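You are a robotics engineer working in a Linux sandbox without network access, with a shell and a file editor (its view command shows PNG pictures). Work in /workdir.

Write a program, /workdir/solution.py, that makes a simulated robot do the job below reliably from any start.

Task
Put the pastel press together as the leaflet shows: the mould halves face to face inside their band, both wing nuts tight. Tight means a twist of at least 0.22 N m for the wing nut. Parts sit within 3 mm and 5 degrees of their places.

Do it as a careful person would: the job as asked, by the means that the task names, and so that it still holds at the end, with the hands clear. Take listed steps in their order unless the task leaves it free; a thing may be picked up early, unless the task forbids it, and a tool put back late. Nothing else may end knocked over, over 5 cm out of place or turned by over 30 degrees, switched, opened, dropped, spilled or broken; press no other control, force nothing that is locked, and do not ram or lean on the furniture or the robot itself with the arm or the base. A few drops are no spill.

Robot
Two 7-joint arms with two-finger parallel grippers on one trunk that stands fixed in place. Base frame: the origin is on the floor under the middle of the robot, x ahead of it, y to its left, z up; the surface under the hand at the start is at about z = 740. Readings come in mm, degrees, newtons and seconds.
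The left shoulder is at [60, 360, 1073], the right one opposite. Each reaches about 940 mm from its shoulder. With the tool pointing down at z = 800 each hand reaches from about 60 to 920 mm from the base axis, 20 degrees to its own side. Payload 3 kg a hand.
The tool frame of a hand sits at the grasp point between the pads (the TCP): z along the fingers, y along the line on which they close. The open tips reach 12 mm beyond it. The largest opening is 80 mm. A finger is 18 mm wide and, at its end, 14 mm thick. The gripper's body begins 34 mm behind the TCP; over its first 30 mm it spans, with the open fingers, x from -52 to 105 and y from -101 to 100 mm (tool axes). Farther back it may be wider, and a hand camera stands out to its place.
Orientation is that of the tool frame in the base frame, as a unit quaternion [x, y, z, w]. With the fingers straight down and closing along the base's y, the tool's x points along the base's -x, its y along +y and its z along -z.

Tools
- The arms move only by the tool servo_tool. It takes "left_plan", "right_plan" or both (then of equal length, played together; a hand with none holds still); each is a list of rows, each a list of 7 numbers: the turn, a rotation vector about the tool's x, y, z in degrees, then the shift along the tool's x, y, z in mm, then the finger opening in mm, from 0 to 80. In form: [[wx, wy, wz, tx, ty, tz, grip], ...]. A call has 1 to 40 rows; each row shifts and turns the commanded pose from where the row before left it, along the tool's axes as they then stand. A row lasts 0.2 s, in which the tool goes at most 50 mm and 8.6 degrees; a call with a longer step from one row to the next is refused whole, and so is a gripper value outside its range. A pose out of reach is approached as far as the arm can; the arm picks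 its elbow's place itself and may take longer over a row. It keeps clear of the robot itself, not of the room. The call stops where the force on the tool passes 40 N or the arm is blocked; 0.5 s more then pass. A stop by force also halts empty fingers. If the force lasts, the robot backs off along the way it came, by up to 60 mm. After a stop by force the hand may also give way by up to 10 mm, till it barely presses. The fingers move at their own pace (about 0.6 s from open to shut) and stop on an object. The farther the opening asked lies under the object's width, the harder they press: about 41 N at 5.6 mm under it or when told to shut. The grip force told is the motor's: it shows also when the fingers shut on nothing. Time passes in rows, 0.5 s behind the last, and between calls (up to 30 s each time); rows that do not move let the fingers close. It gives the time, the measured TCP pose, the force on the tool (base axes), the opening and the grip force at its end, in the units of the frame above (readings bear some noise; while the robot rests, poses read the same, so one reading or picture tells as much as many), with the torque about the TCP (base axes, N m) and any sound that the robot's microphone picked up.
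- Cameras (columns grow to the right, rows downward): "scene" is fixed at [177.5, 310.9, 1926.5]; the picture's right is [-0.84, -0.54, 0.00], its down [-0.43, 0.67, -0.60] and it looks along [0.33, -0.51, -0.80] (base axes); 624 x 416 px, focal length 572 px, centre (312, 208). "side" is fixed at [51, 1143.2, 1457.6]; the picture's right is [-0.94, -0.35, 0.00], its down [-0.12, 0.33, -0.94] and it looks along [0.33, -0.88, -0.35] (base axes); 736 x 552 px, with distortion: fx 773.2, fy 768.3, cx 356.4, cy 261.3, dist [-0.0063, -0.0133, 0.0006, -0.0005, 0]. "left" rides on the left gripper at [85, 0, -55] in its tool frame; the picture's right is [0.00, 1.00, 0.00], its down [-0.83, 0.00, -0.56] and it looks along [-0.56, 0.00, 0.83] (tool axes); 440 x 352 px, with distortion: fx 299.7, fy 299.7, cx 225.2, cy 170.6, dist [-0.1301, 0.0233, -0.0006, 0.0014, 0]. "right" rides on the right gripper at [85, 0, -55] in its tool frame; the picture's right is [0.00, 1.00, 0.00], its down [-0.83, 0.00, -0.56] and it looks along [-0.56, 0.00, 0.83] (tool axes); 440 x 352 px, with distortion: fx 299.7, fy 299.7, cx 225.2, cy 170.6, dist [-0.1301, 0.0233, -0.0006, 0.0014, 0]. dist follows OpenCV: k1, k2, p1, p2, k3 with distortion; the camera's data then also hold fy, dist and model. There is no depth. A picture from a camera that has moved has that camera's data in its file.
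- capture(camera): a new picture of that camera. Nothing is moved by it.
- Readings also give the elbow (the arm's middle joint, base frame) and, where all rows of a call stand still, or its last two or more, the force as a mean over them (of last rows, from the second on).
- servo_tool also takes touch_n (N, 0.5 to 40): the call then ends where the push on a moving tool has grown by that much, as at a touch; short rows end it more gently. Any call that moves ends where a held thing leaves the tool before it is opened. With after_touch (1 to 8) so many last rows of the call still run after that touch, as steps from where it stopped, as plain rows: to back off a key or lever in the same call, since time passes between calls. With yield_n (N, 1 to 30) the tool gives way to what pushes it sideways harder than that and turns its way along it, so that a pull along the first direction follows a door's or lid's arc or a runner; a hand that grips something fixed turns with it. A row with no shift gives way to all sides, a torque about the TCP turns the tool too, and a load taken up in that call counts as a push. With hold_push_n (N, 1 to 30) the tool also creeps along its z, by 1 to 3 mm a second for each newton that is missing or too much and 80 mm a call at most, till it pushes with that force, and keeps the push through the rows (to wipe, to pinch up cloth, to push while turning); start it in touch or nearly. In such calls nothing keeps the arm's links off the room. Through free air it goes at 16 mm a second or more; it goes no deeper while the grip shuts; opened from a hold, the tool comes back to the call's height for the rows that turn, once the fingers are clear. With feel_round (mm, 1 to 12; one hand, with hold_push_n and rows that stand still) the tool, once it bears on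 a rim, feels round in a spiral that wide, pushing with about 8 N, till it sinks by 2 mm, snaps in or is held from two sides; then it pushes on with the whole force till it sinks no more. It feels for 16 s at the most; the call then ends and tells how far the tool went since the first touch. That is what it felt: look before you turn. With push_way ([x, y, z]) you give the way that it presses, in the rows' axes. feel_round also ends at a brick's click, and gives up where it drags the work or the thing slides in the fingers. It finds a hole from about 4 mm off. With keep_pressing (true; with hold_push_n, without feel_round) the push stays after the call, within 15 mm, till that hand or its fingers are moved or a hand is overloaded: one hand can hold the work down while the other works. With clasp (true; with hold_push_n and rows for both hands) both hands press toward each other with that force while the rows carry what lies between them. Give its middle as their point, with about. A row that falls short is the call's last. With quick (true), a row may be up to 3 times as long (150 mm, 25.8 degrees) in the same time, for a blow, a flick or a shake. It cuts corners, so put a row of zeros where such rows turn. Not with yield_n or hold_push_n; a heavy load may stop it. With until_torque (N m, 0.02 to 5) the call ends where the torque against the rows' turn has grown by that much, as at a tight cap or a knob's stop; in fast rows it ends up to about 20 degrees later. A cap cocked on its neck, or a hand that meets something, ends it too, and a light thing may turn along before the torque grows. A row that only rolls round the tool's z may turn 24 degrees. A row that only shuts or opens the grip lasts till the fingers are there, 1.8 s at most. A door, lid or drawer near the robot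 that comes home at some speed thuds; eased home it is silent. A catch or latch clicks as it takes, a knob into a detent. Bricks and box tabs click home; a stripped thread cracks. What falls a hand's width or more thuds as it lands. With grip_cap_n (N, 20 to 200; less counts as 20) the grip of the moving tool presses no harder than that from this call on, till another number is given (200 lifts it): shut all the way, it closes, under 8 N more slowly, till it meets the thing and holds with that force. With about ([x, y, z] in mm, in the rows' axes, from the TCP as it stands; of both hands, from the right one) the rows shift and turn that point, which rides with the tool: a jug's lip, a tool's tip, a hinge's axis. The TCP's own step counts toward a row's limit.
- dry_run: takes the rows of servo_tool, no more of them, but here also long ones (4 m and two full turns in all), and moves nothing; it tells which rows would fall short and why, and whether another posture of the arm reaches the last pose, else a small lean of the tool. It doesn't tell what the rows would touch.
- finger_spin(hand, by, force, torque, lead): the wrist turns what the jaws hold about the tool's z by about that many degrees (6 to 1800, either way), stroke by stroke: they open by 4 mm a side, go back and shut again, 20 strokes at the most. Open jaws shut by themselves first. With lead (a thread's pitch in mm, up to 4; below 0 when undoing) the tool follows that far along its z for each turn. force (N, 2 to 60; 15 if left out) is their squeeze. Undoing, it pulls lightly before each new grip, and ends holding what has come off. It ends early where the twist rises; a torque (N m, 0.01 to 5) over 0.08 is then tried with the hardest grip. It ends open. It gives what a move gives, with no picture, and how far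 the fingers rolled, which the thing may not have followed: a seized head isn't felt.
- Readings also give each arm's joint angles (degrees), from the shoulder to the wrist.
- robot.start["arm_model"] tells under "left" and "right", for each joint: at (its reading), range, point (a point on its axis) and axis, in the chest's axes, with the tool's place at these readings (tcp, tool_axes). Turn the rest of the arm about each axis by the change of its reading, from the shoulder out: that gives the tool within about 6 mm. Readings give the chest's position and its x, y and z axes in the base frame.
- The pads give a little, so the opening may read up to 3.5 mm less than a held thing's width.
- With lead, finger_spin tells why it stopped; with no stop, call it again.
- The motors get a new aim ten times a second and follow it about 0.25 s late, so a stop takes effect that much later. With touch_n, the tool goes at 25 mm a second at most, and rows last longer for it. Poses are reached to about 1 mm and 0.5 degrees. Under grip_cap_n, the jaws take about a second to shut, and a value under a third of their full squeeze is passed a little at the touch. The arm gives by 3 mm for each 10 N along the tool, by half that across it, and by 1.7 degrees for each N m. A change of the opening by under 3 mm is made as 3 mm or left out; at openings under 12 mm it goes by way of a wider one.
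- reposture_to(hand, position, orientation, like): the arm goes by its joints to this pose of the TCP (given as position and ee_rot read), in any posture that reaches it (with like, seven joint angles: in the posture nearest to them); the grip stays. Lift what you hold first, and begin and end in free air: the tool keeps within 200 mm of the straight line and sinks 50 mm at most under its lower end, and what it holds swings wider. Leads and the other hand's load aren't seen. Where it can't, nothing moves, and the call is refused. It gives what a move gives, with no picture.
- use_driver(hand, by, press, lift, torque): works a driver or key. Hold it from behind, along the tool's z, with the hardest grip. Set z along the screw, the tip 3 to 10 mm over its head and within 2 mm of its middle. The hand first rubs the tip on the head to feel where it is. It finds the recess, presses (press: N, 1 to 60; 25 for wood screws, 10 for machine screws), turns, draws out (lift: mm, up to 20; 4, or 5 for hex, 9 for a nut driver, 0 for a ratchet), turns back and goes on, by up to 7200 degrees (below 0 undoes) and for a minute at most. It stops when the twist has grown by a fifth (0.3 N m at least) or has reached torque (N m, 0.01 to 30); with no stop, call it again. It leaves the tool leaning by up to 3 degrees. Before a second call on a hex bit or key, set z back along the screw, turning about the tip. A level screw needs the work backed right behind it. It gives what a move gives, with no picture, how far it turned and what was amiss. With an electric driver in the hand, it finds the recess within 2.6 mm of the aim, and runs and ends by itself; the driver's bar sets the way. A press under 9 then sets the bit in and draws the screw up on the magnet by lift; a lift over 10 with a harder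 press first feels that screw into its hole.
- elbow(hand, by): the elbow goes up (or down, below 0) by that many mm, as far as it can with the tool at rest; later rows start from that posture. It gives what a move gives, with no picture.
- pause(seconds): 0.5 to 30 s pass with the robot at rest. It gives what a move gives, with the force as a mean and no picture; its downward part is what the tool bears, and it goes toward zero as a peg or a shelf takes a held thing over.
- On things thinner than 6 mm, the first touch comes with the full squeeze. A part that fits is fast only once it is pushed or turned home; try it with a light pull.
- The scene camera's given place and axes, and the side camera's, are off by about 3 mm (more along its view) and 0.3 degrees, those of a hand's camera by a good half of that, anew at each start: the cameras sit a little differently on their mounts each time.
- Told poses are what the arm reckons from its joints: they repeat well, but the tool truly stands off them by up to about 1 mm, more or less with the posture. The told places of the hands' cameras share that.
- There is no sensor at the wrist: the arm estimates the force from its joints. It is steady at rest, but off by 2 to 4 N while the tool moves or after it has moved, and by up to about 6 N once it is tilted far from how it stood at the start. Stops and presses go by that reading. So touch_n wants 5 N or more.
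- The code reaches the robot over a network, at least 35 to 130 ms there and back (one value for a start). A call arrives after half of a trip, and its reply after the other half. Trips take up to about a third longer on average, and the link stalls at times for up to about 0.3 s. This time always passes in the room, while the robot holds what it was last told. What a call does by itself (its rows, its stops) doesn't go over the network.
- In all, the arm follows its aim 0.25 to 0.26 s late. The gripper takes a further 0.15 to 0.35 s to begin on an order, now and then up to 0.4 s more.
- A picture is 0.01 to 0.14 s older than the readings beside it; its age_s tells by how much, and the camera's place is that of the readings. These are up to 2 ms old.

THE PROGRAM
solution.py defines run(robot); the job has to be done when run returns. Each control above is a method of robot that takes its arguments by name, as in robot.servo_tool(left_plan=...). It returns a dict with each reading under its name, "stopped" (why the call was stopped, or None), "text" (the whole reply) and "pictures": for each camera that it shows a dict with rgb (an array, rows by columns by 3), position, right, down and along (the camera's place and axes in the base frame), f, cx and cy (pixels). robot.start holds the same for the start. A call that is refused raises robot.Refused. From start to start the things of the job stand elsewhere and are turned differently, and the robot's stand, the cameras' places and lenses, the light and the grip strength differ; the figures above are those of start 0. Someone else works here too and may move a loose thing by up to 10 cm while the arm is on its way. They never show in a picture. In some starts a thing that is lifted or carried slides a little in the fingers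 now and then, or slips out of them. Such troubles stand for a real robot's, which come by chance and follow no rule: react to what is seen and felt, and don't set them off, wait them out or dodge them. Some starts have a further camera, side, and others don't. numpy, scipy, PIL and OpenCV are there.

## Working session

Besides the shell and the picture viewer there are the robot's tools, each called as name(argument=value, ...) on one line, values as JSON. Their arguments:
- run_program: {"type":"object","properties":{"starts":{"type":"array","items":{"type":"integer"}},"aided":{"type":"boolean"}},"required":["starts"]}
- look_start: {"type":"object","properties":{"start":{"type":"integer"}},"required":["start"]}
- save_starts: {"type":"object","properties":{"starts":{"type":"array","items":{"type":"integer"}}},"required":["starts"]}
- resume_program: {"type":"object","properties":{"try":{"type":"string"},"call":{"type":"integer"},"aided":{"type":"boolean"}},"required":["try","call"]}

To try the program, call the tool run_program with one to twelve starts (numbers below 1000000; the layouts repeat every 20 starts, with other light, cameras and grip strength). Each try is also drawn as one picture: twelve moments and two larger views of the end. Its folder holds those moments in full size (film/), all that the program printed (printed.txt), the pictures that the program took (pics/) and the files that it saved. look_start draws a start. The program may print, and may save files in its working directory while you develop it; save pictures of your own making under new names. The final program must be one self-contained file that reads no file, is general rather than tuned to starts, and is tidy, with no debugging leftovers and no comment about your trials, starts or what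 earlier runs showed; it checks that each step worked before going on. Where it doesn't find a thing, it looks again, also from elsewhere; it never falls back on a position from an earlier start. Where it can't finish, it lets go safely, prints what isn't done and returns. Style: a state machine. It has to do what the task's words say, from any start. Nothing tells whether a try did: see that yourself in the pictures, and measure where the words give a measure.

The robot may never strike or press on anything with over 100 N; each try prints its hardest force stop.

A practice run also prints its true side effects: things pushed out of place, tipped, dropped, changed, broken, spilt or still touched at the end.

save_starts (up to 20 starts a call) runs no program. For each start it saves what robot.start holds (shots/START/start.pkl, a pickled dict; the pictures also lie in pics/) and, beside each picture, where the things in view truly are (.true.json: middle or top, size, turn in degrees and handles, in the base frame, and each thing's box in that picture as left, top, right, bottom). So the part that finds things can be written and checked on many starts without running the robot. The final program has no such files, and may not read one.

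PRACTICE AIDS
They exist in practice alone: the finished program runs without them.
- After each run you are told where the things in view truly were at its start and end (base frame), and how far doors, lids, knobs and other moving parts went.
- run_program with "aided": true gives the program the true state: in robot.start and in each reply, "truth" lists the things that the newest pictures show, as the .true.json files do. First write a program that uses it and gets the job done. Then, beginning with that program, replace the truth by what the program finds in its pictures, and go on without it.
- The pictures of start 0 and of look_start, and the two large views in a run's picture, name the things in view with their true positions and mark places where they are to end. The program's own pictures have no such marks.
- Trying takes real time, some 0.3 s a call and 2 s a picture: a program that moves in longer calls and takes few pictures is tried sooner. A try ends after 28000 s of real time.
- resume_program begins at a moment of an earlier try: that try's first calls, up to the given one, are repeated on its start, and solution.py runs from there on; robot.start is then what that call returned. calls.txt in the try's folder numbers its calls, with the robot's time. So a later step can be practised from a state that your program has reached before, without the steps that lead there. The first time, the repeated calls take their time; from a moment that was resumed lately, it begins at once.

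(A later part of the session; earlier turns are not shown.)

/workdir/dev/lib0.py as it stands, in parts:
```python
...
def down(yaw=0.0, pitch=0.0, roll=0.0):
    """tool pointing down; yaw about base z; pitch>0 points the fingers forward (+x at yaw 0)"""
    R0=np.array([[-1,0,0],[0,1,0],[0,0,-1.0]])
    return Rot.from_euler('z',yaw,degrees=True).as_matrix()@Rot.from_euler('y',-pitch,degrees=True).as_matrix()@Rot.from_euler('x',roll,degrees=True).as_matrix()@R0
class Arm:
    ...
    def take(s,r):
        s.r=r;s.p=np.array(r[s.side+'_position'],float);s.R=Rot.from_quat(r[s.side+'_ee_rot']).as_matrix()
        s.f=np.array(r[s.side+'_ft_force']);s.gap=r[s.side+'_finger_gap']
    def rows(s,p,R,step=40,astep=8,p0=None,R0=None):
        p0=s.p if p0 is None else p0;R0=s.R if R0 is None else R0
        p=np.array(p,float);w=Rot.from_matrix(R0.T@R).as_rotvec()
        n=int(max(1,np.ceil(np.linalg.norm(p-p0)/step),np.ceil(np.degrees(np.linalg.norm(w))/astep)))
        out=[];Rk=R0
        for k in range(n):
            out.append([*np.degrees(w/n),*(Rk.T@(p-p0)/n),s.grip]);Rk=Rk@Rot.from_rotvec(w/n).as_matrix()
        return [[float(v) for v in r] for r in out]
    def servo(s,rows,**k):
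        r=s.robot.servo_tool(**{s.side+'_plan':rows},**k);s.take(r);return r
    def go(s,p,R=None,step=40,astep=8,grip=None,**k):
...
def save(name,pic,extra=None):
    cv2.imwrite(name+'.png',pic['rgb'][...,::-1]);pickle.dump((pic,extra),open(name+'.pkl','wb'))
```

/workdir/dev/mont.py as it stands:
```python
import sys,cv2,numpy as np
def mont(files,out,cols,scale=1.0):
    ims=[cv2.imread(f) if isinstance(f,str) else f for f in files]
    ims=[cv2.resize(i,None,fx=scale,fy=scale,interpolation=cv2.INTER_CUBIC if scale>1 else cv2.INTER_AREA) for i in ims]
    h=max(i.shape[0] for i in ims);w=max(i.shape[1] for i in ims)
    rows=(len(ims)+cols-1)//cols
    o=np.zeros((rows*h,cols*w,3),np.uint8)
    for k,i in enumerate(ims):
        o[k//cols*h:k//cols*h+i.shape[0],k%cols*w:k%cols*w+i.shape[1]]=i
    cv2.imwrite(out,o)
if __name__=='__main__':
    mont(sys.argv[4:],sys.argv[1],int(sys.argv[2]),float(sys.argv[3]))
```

View /workdir/tmp/m1.png

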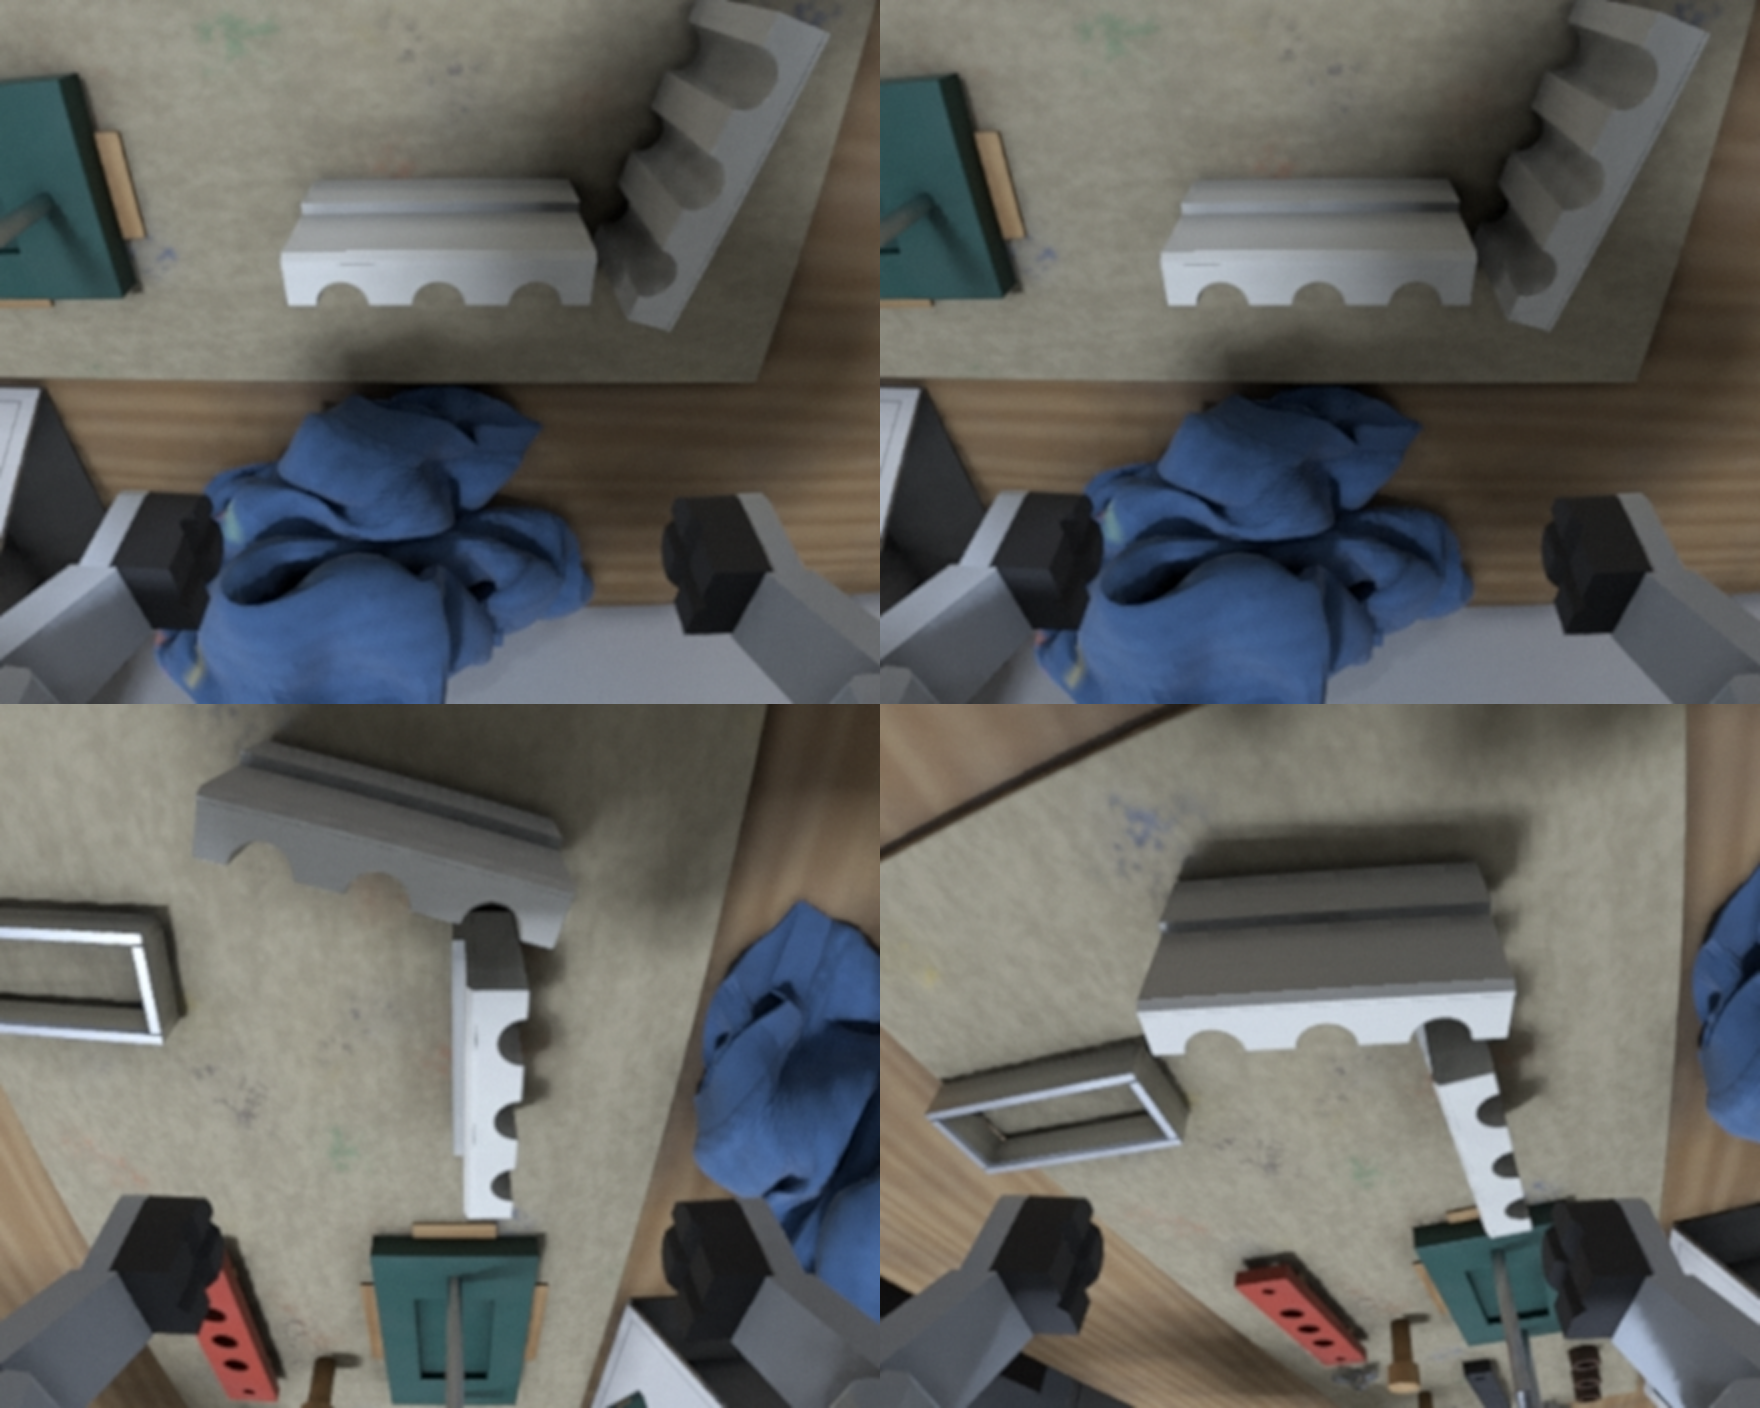

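View /workdir/tmp/m2.png

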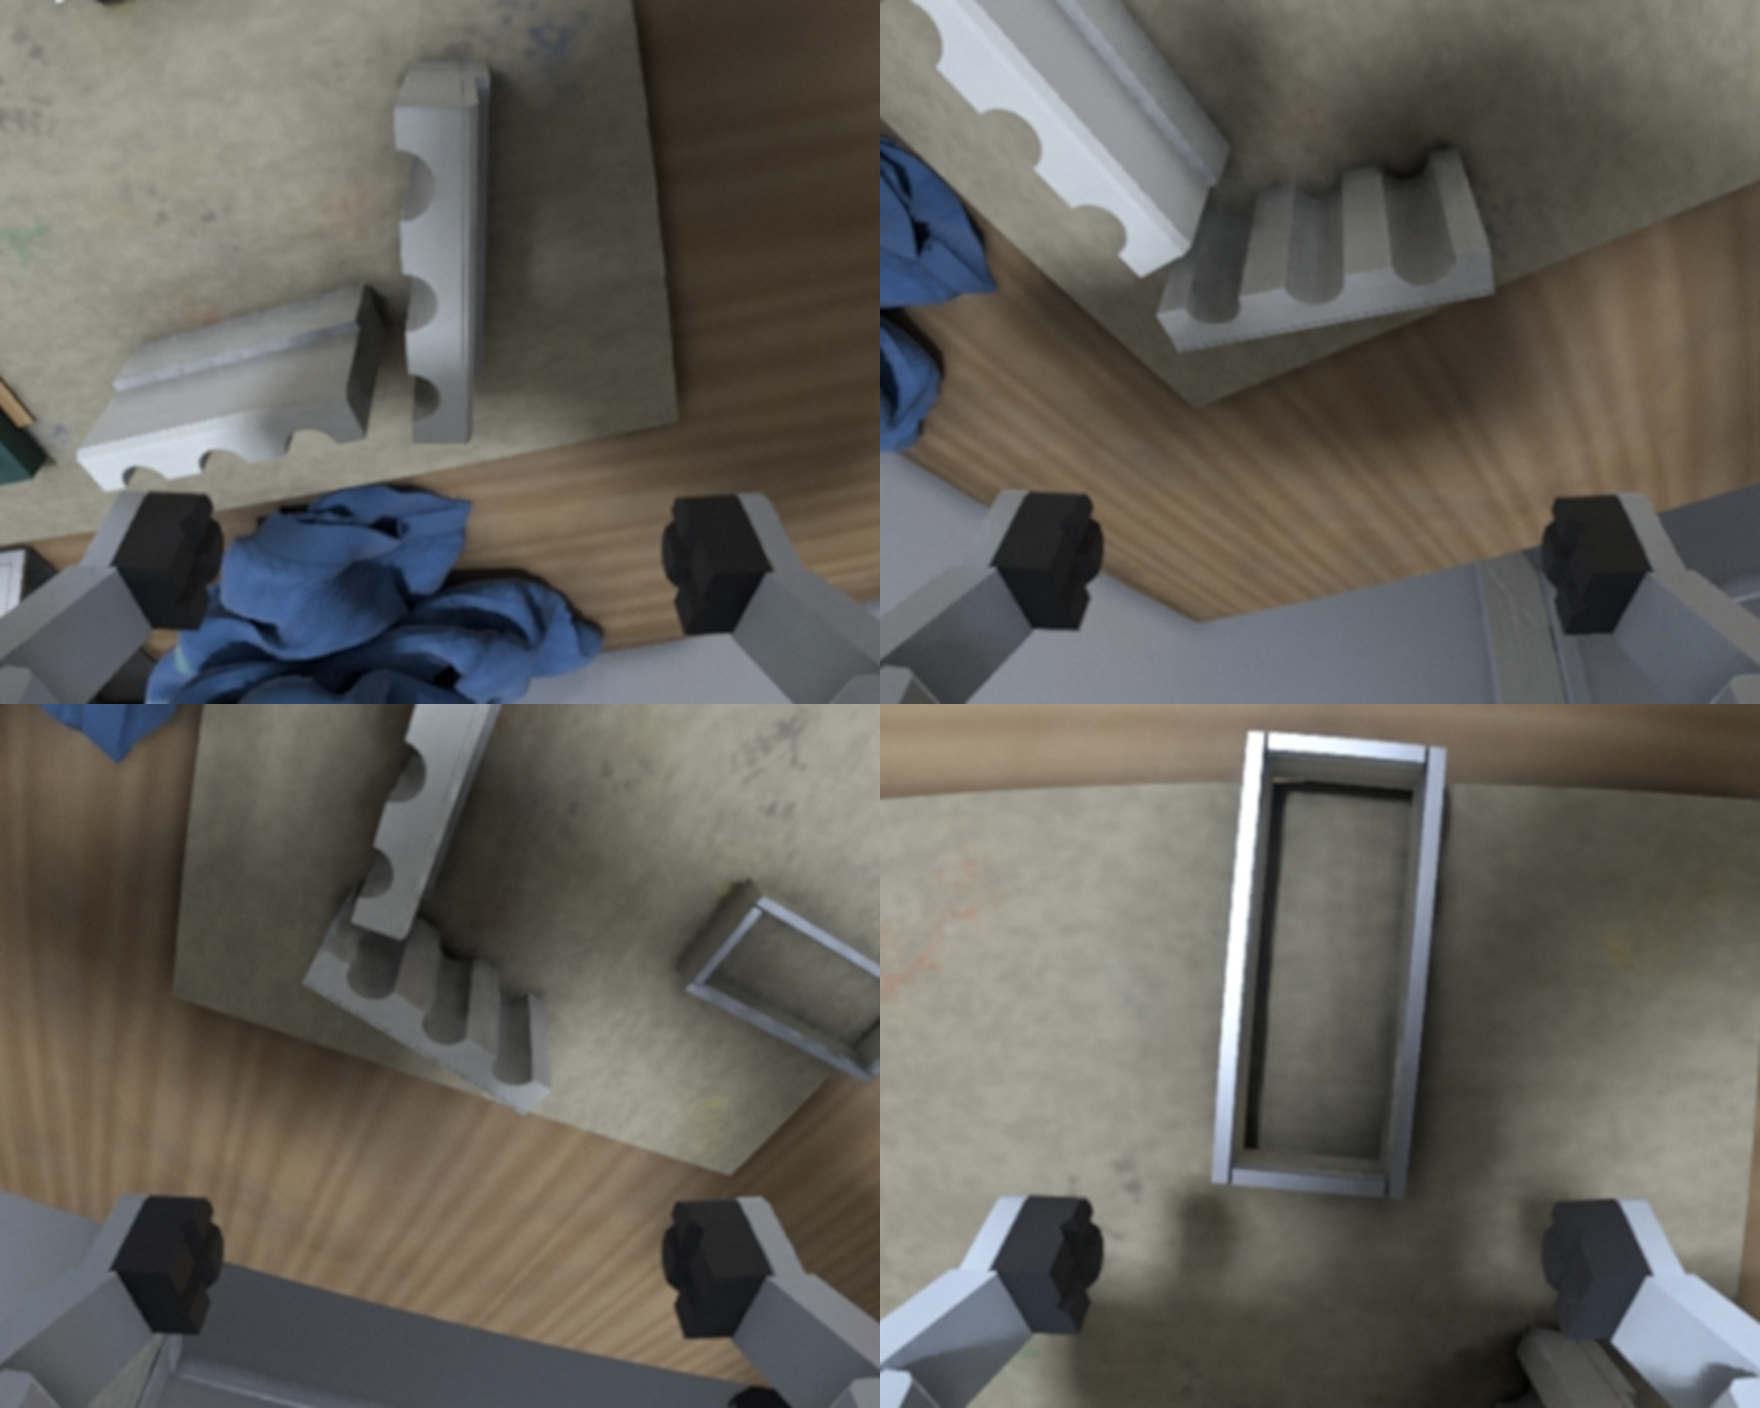

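```bash
cd /workdir; d=runs/004_start0; python3 dev/mont.py tmp/m1.png 2 2 $d/bed_{a,b,c}.png $d/stud_a.png;  python3 dev/mont.py tmp/m2.png 2 2 $d/guide_{a,b}.png $d/plung_{a,b}.png; python3 dev/mont.py tmp/m3.png 2 2 $d/nut_{a,b,c}.png $d/ring_a.png
```

```text
(no output)
```

View /workdir/tmp/m1.png

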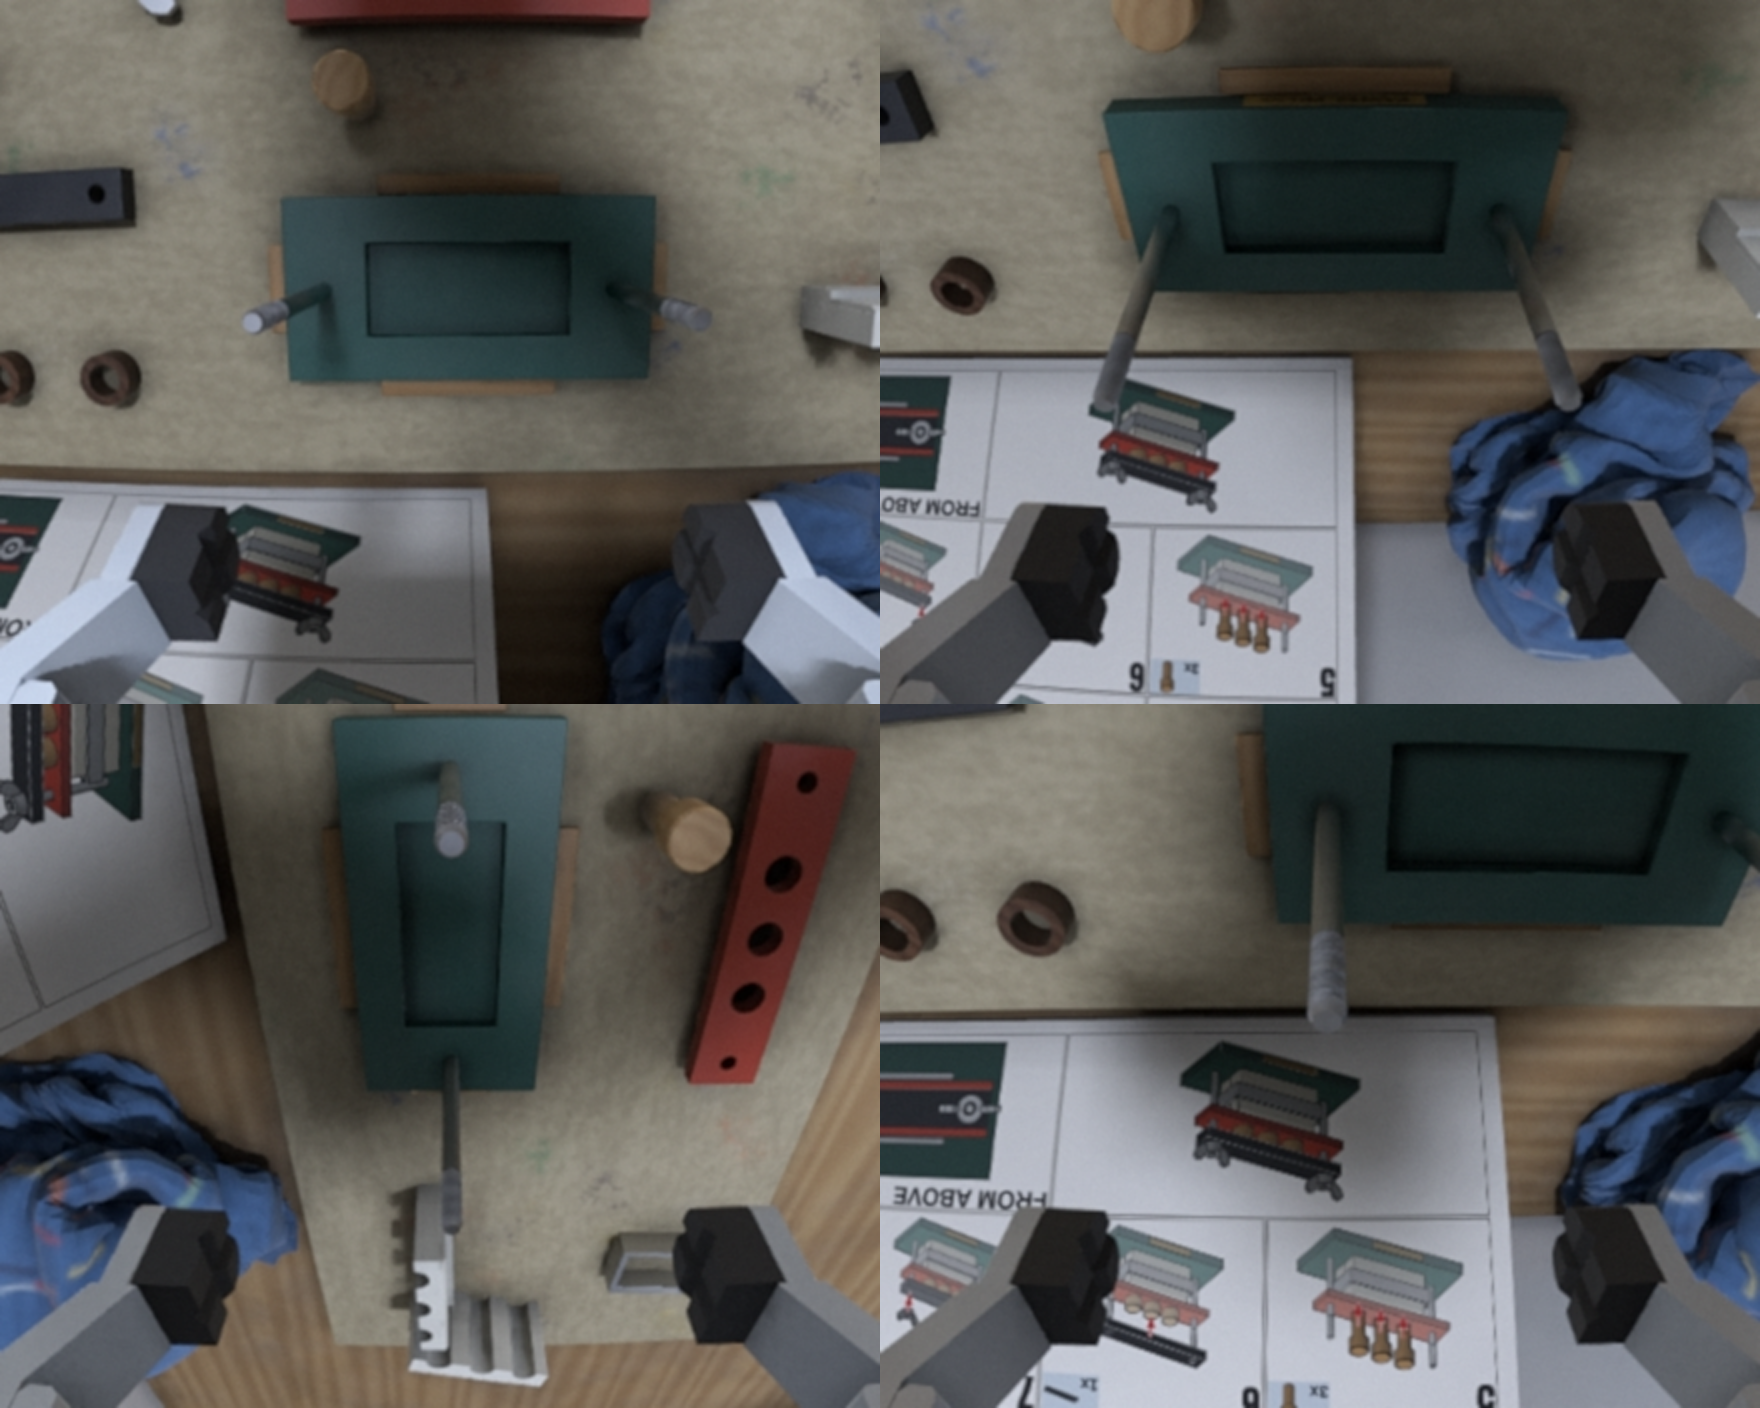

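View /workdir/tmp/m2.png

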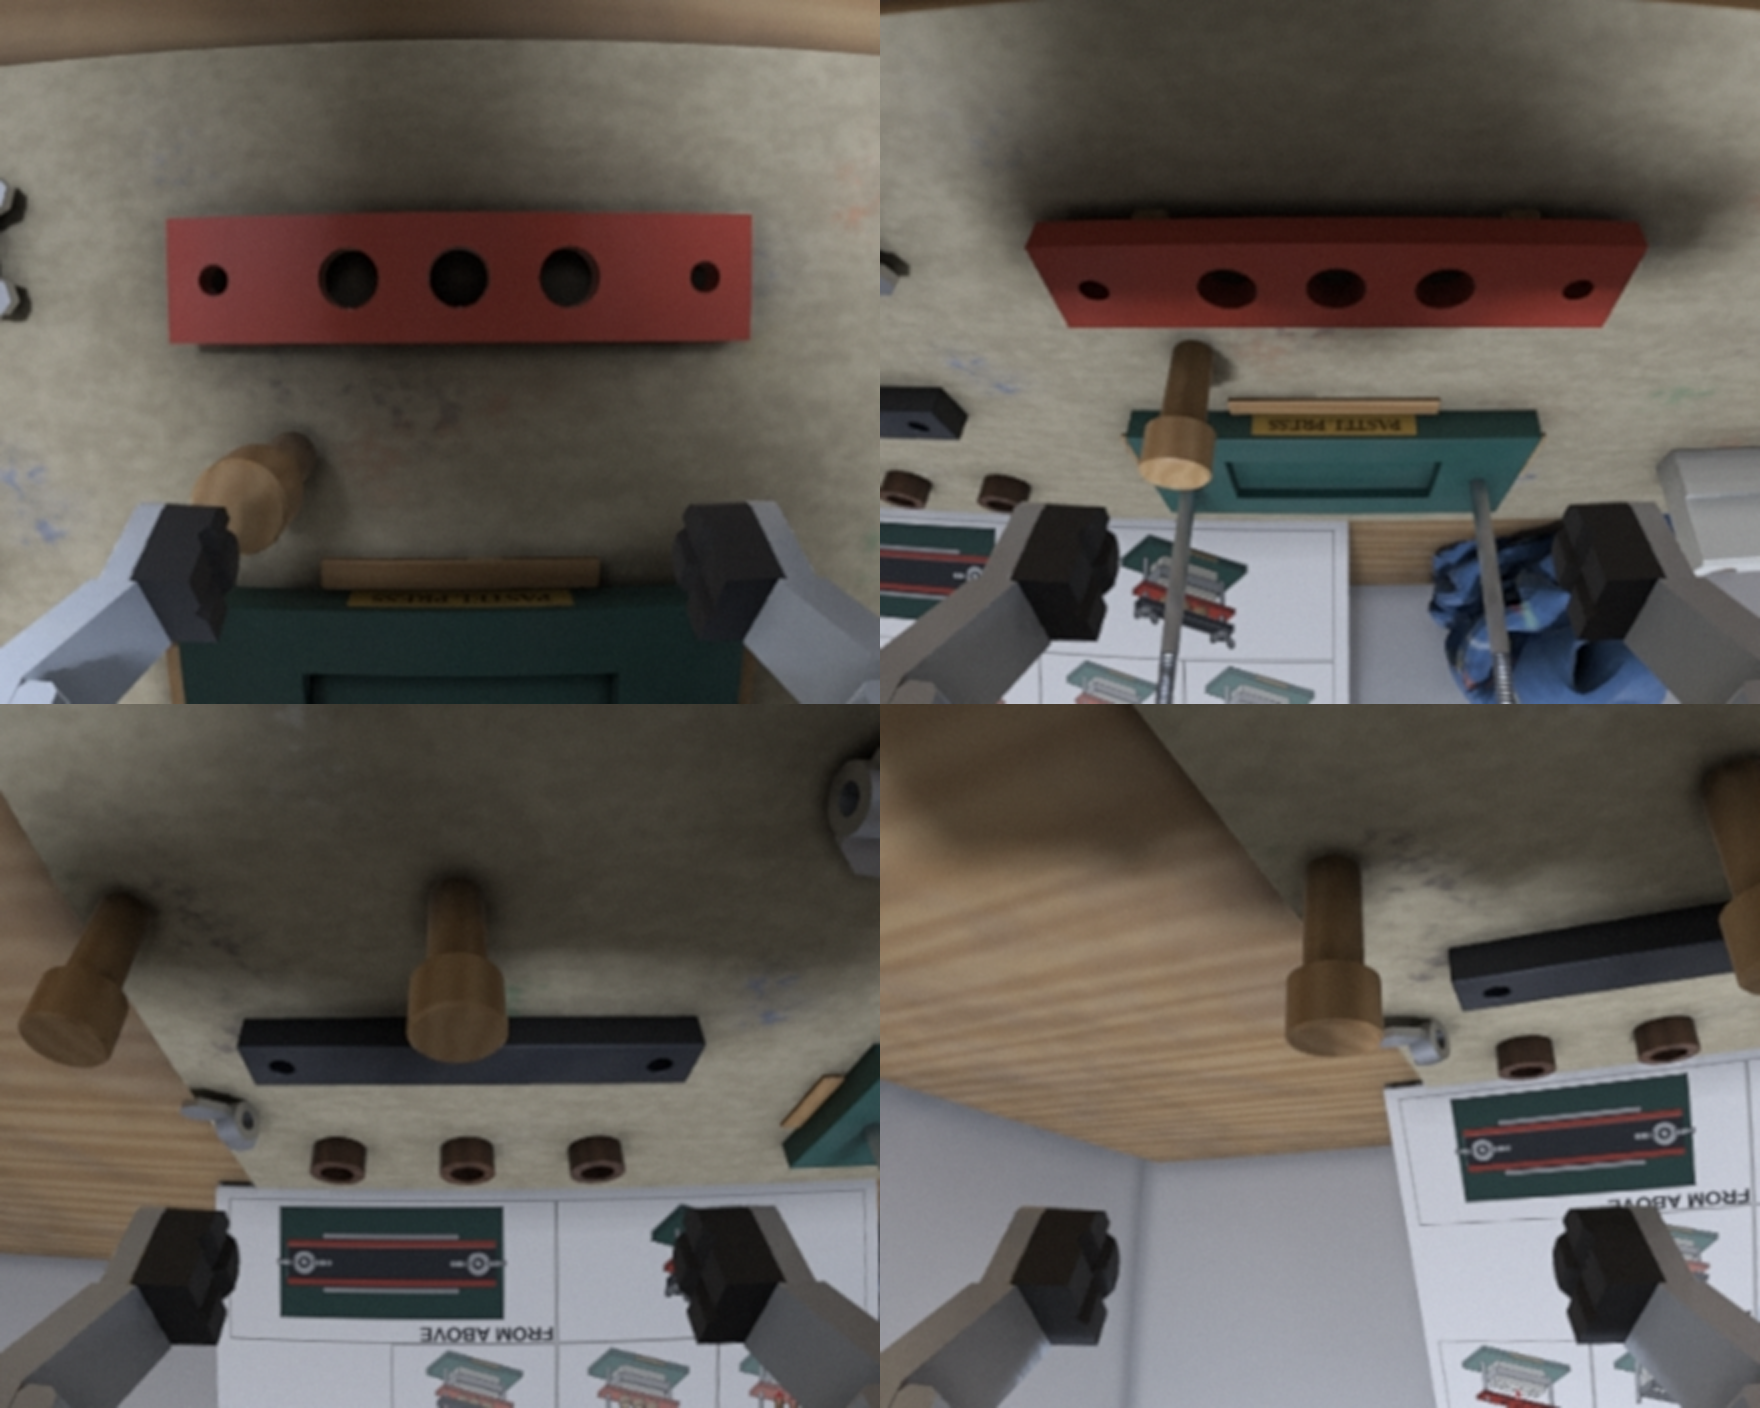

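View /workdir/tmp/m3.png

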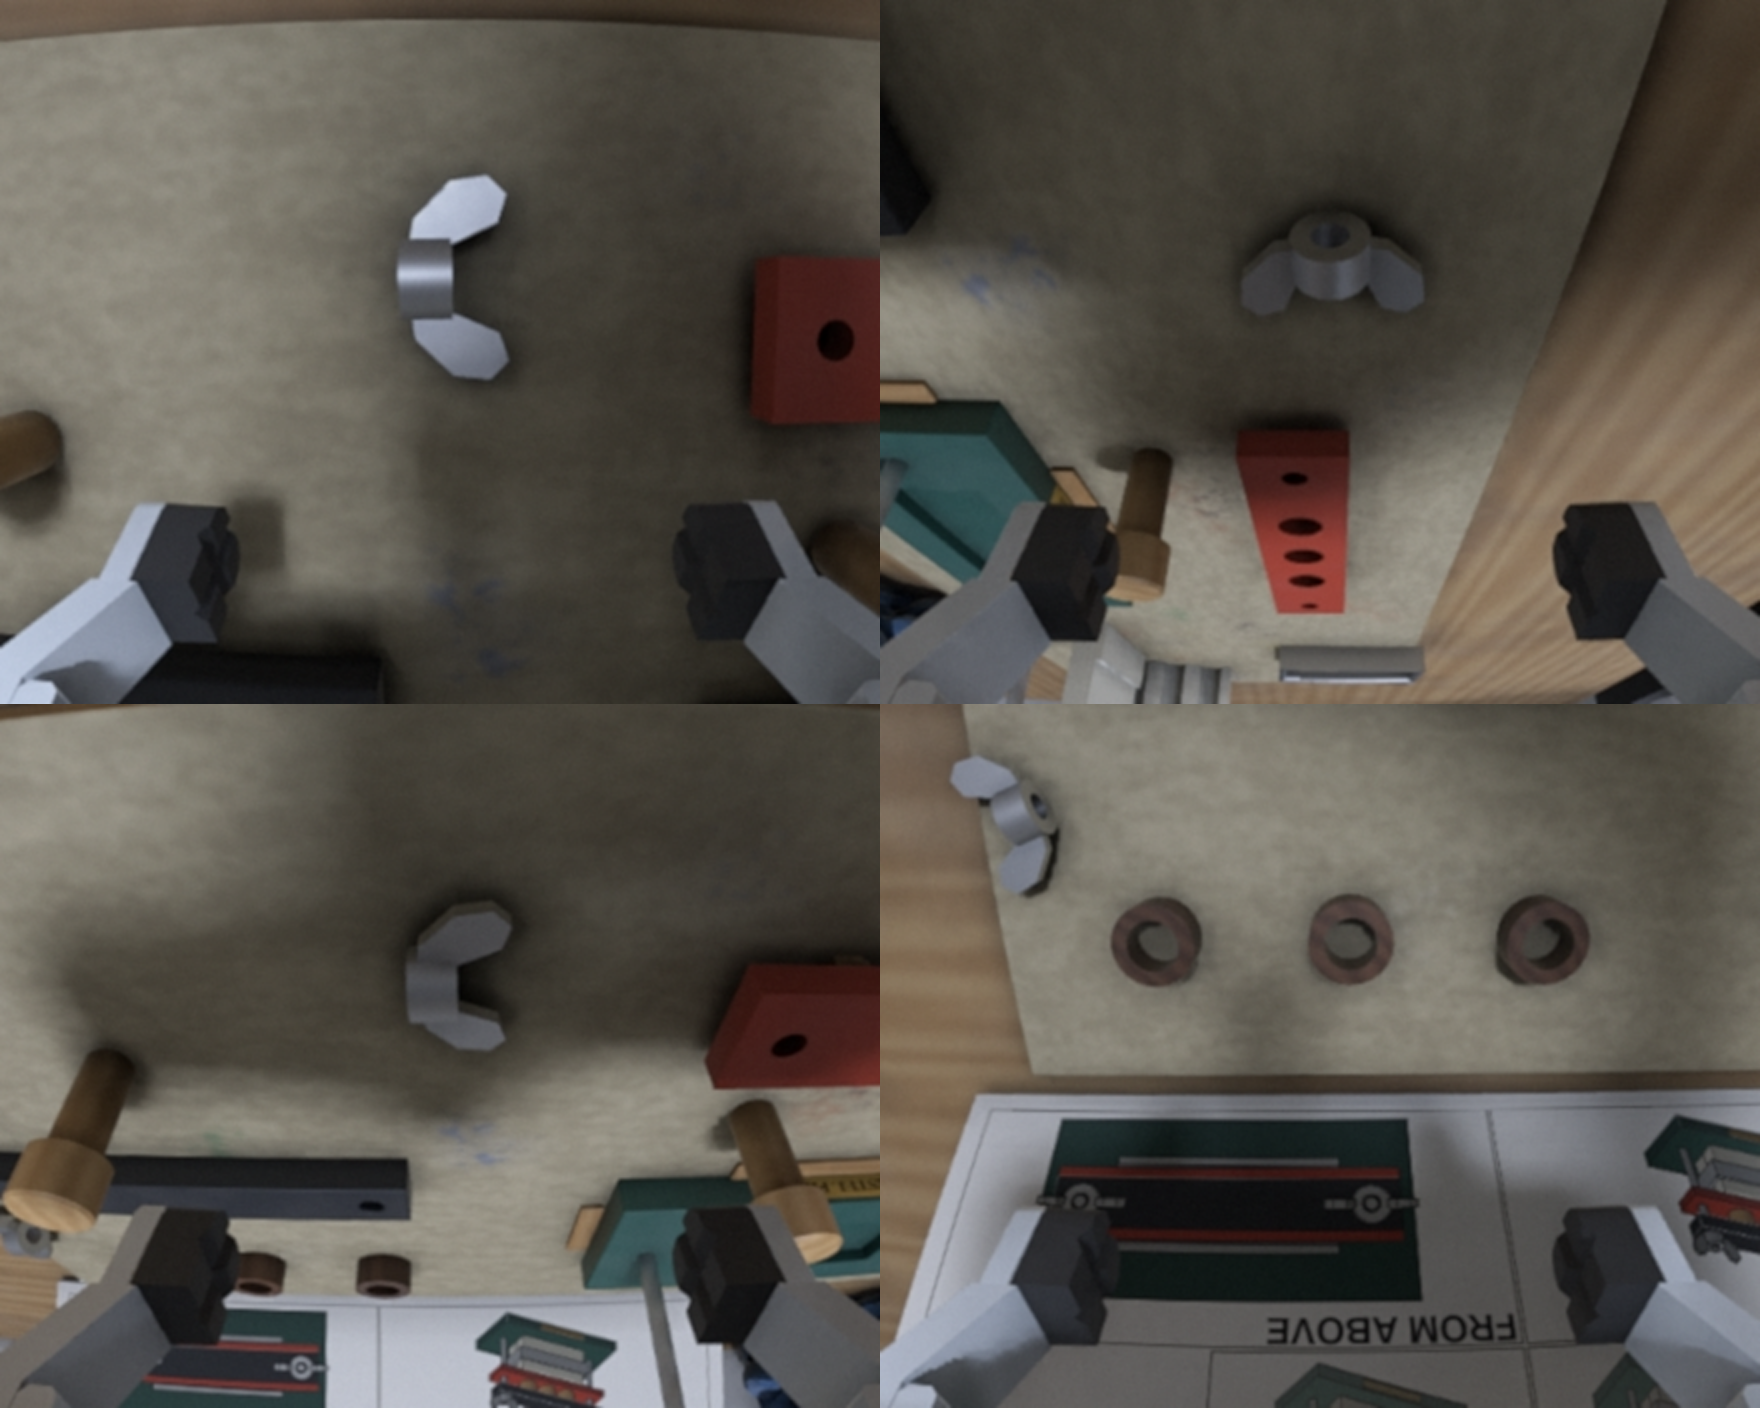

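```bash
cd /workdir; cat > dev/ex3.py <<'E'
import time
def shot(robot,L,A,name):
    robot.pause(seconds=0.5)
    r=robot.pause(seconds=0.5);A.take(r)
    r=robot.capture(camera=L.side);save(name,r['pictures'][L.side],(A.p,A.R,A.gap))
def run(robot):
    t0=time.time()
    L=Arm(robot,'left');A=Arm(robot,'right')
    L.go([450,250,1050])
    A.go([500,-250,1000],down(90))
    A.go([500,-250,1000],down(0))
    # left camera looks along -y, level
    R=down(-90,50)
    L.go([500,150,1080],R)
    L.go([500,20,1090],R)
    shot(robot,L,A,'g_a')
    A.go([500,-250,1000],down(0),grip=20)
    shot(robot,L,A,'g_b')
    A.go([500,-200,1000],down(90),grip=20)
    shot(robot,L,A,'g_c')
    A.go([500,-200,1000],down(-90),grip=80)
    shot(robot,L,A,'g_d')
    A.go([500,-200,1010],down(90,70),grip=50)
    shot(robot,L,A,'g_e')
    A.go([500,-250,1000],down(45),grip=80)
    shot(robot,L,A,'g_f')
    L.go([500,150,1080],R)
    A.go([733,-300,950],down(90))
    print('fine tests')
    for g in (80,60,40,20,10,0):
        A.grip=g;A.servo([[0,0,0,0,0,0,g]]*2);r=robot.capture(camera='right');save(f'fing{g}',r['pictures']['right'],(A.p,A.R,A.gap));print(g,A.gap,A.r['right_grasp_force'],A.p)
    A.grip=80
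    for k in range(3):
        r=A.servo([[0,0,0,0,0,0,80]]);print('zero',A.p,r['right_ee_rot'],A.f)
    for d in ([.3,0,0],[.3,0,0],[.3,0,0],[-.3,0,0],[-.3,0,0],[-.3,0,0],[0,.3,0],[0,.3,0],[0,.3,0],[0,-.3,0],[0,-.3,0],[0,-.3,0],[0,0,1],[0,0,1],[0,0,-1],[0,0,-1]):
        r=A.servo([[0,0,0,*d,80]]);print(d,A.p,r['right_ee_rot'],A.f,r['clock'])
    for k in range(3):
        r=robot.pause(seconds=1);A.take(r);print('pause',A.p,r['right_ee_rot'],A.f)
    for k in range(4):
        A.go([733,-300,930],down(90))
    print(robot.dry_run(right_plan=A.rows([900,-300,900],down(90),step=400)))
    print(time.time()-t0)
E
cat dev/lib0.py dev/ex3.py > solution.py
```

```text
(no output)
```

run_program(starts=[0])

```text
start 0: the program ran to its end; ended at 76 s after 69 calls; force stops 0; side effects: none; picture: runs/005_start0/film.png
truly, at the start (base frame, mm): mould half middle [743.0, -75.0, 781.0], turned 90.0 degrees; mould half middle [715.0, 11.0, 781.0], turned -16.0 degrees; steel mould band middle [564.0, -45.0, 760.0], turned 175.0 degrees; red plunger guide middle [588.0, -300.0, 764.0], turned -90.0 degrees; beech plunger middle [643.0, -353.0, 776.0], turned -161.0 degrees; beech plunger middle [617.0, -661.0, 776.0], turned 65.0 degrees; beech plunger middle [615.0, -560.0, 776.0], turned 37.0 degrees; black press bar middle [683.0, -555.0, 758.0], turned -90.0 degrees; wing nut middle [575.0, -453.0, 760.0], turned -179.0 degrees; wing nut middle [737.0, -664.0, 760.0], turned 19.0 degrees; press board middle [673.0, -300.0, 752.0], turned -90.0 degrees; press bed middle [733.0, -300.0, 812.0], turned -90.0 degrees
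truly, at the end (base frame, mm): mould half middle [743.0, -75.0, 781.0], turned 90.0 degrees; mould half middle [715.0, 11.0, 781.0], turned -16.0 degrees; steel mould band middle [564.0, -45.0, 760.0], turned 175.0 degrees; red plunger guide middle [588.0, -300.0, 764.0], turned -90.0 degrees; beech plunger middle [643.0, -353.0, 776.0], turned -161.0 degrees; beech plunger middle [617.0, -661.0, 776.0], turned 65.0 degrees; beech plunger middle [615.0, -560.0, 776.0], turned 37.0 degrees; black press bar middle [683.0, -555.0, 758.0], turned -90.0 degrees; wing nut middle [575.0, -453.0, 760.0], turned -179.0 degrees; wing nut middle [737.0, -664.0, 760.0], turned 19.0 degrees; press board middle [673.0, -300.0, 752.0], turned -90.0 degrees; press bed middle [733.0, -300.0, 812.0], turned -90.0 degrees
4.4] [0.916, 0.158, -0.265, -0.258] [ 2.8 -2.   1.2] 59.4
[-0.3, 0, 0] [ 499.  -201.3 1004.3] [0.916, 0.158, -0.265, -0.258] [3.1 0.  0.3] 60.2
[0, 0.3, 0] [ 499.  -201.3 1004.3] [0.916, 0.158, -0.265, -0.258] [ 3.1 -0.1  0.2] 61.0
[0, 0.3, 0] [ 499.  -201.3 1004.3] [0.916, 0.158, -0.265, -0.258] [ 3.2 -0.1  0.3] 61.8
[0, 0.3, 0] [ 499.  -201.3 1004.3] [0.916, 0.158, -0.265, -0.258] [3.2 0.  0.2] 62.6
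[0, -0.3, 0] [ 499.  -201.3 1004.3] [0.916, 0.158, -0.265, -0.258] [3.2 0.  0.1] 63.4
[0, -0.3, 0] [ 499.  -201.3 1004.3] [0.916, 0.158, -0.265, -0.258] [3.1 0.  0.2] 64.2
[0, -0.3, 0] [ 499.  -201.3 1004.3] [0.916, 0.158, -0.265, -0.258] [3.1 0.  0.2] 65.0
[0, 0, 1] [ 498.2 -200.5 1003.4] [0.916, 0.158, -0.265, -0.258] [ 3.  -0.5 -0.1] 65.8
[0, 0, 1] [ 498.3 -200.5 1003.4] [0.916, 0.158, -0.265, -0.258] [ 3.  -0.6 -0.1] 66.6
[0, 0, -1] [ 498.3 -200.5 1003.4] [0.916, 0.158, -0.265, -0.258] [ 3.1 -0.6 -0.2] 67.4
[0, 0, -1] [ 498.6 -201.3 1004.6] [0.916, 0.158, -0.265, -0.258] [ 3.3 -0.1 -0.5] 68.2
pause [ 498.8 -201.6 1004.6] [0.916, 0.158, -0.265, -0.258] [ 3.6  0.9 -1.2]
pause [ 498.8 -201.6 1004.6] [0.916, 0.158, -0.265, -0.258] [ 3.6  0.8 -1.2]
pause [ 498.8 -201.6 1004.6] [0.916, 0.158, -0.265, -0.258] [ 3.6  0.9 -1.2]
right go [ 733 -300  930] -> [ 498.8 -201.6 1004.6] rot err 115.21 f [ 3.6  1.  -1.2] gap 80.1 None [-110.3, -98.2, 67.3, 109.0, 85.3, 157.3, 118.8]
right go [ 733 -300  930] -> [ 498.6 -202.8 1004.7] rot err 114.98 f [ 3.2  0.8 -2.9] gap 80.1 None [-110.2, -98.4, 67.1, 109.2, 85.0, 157.1, 118.6]
right go [ 733 -300  930] -> [ 498.8 -204.6 1004.6] rot err 114.37 f [ 3.1 -0.8 -0.1] gap 80.1 None [-110.3, -98.5, 67.1, 109.2, 84.8, 157.0, 118.9]
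right go [ 733 -300  930] -> [ 498.5 -205.9 1004.6] rot err 114.59 f [2.8 0.2 0.3] gap 80.1 None [-110.4, -98.5, 67.1, 109.3, 84.5, 157.0, 118.5]
{'stopped': None, 'text': 'right hand would fall short: row 1, 2, 3, 4, 5, 6, 7, 8, 9, 10, 11, 12, 13, 14, 15 (row 1: joint 2, 7 at its end (1 is at the shoulder); short by 28.0 mm and 7.0 degrees; no clear posture reaches the last pose from here; it does with the tool turned by [0.0, -30.0, 0.0] degrees about the base axes)', 'right hand would fall short': 'row 1, 2, 3, 4, 5, 6, 7, 8, 9, 10, 11, 12, 13, 14, 15 (row 1: joint 2, 7 at its end (1 is at the shoulder); short by 28.0 mm and 7.0 degrees; no clear posture reaches the last pose from here; it does with the tool turned by [0.0, -30.0, 0.0] degrees about the base axes)', 'pictures': {}}
63.8646514415741
```

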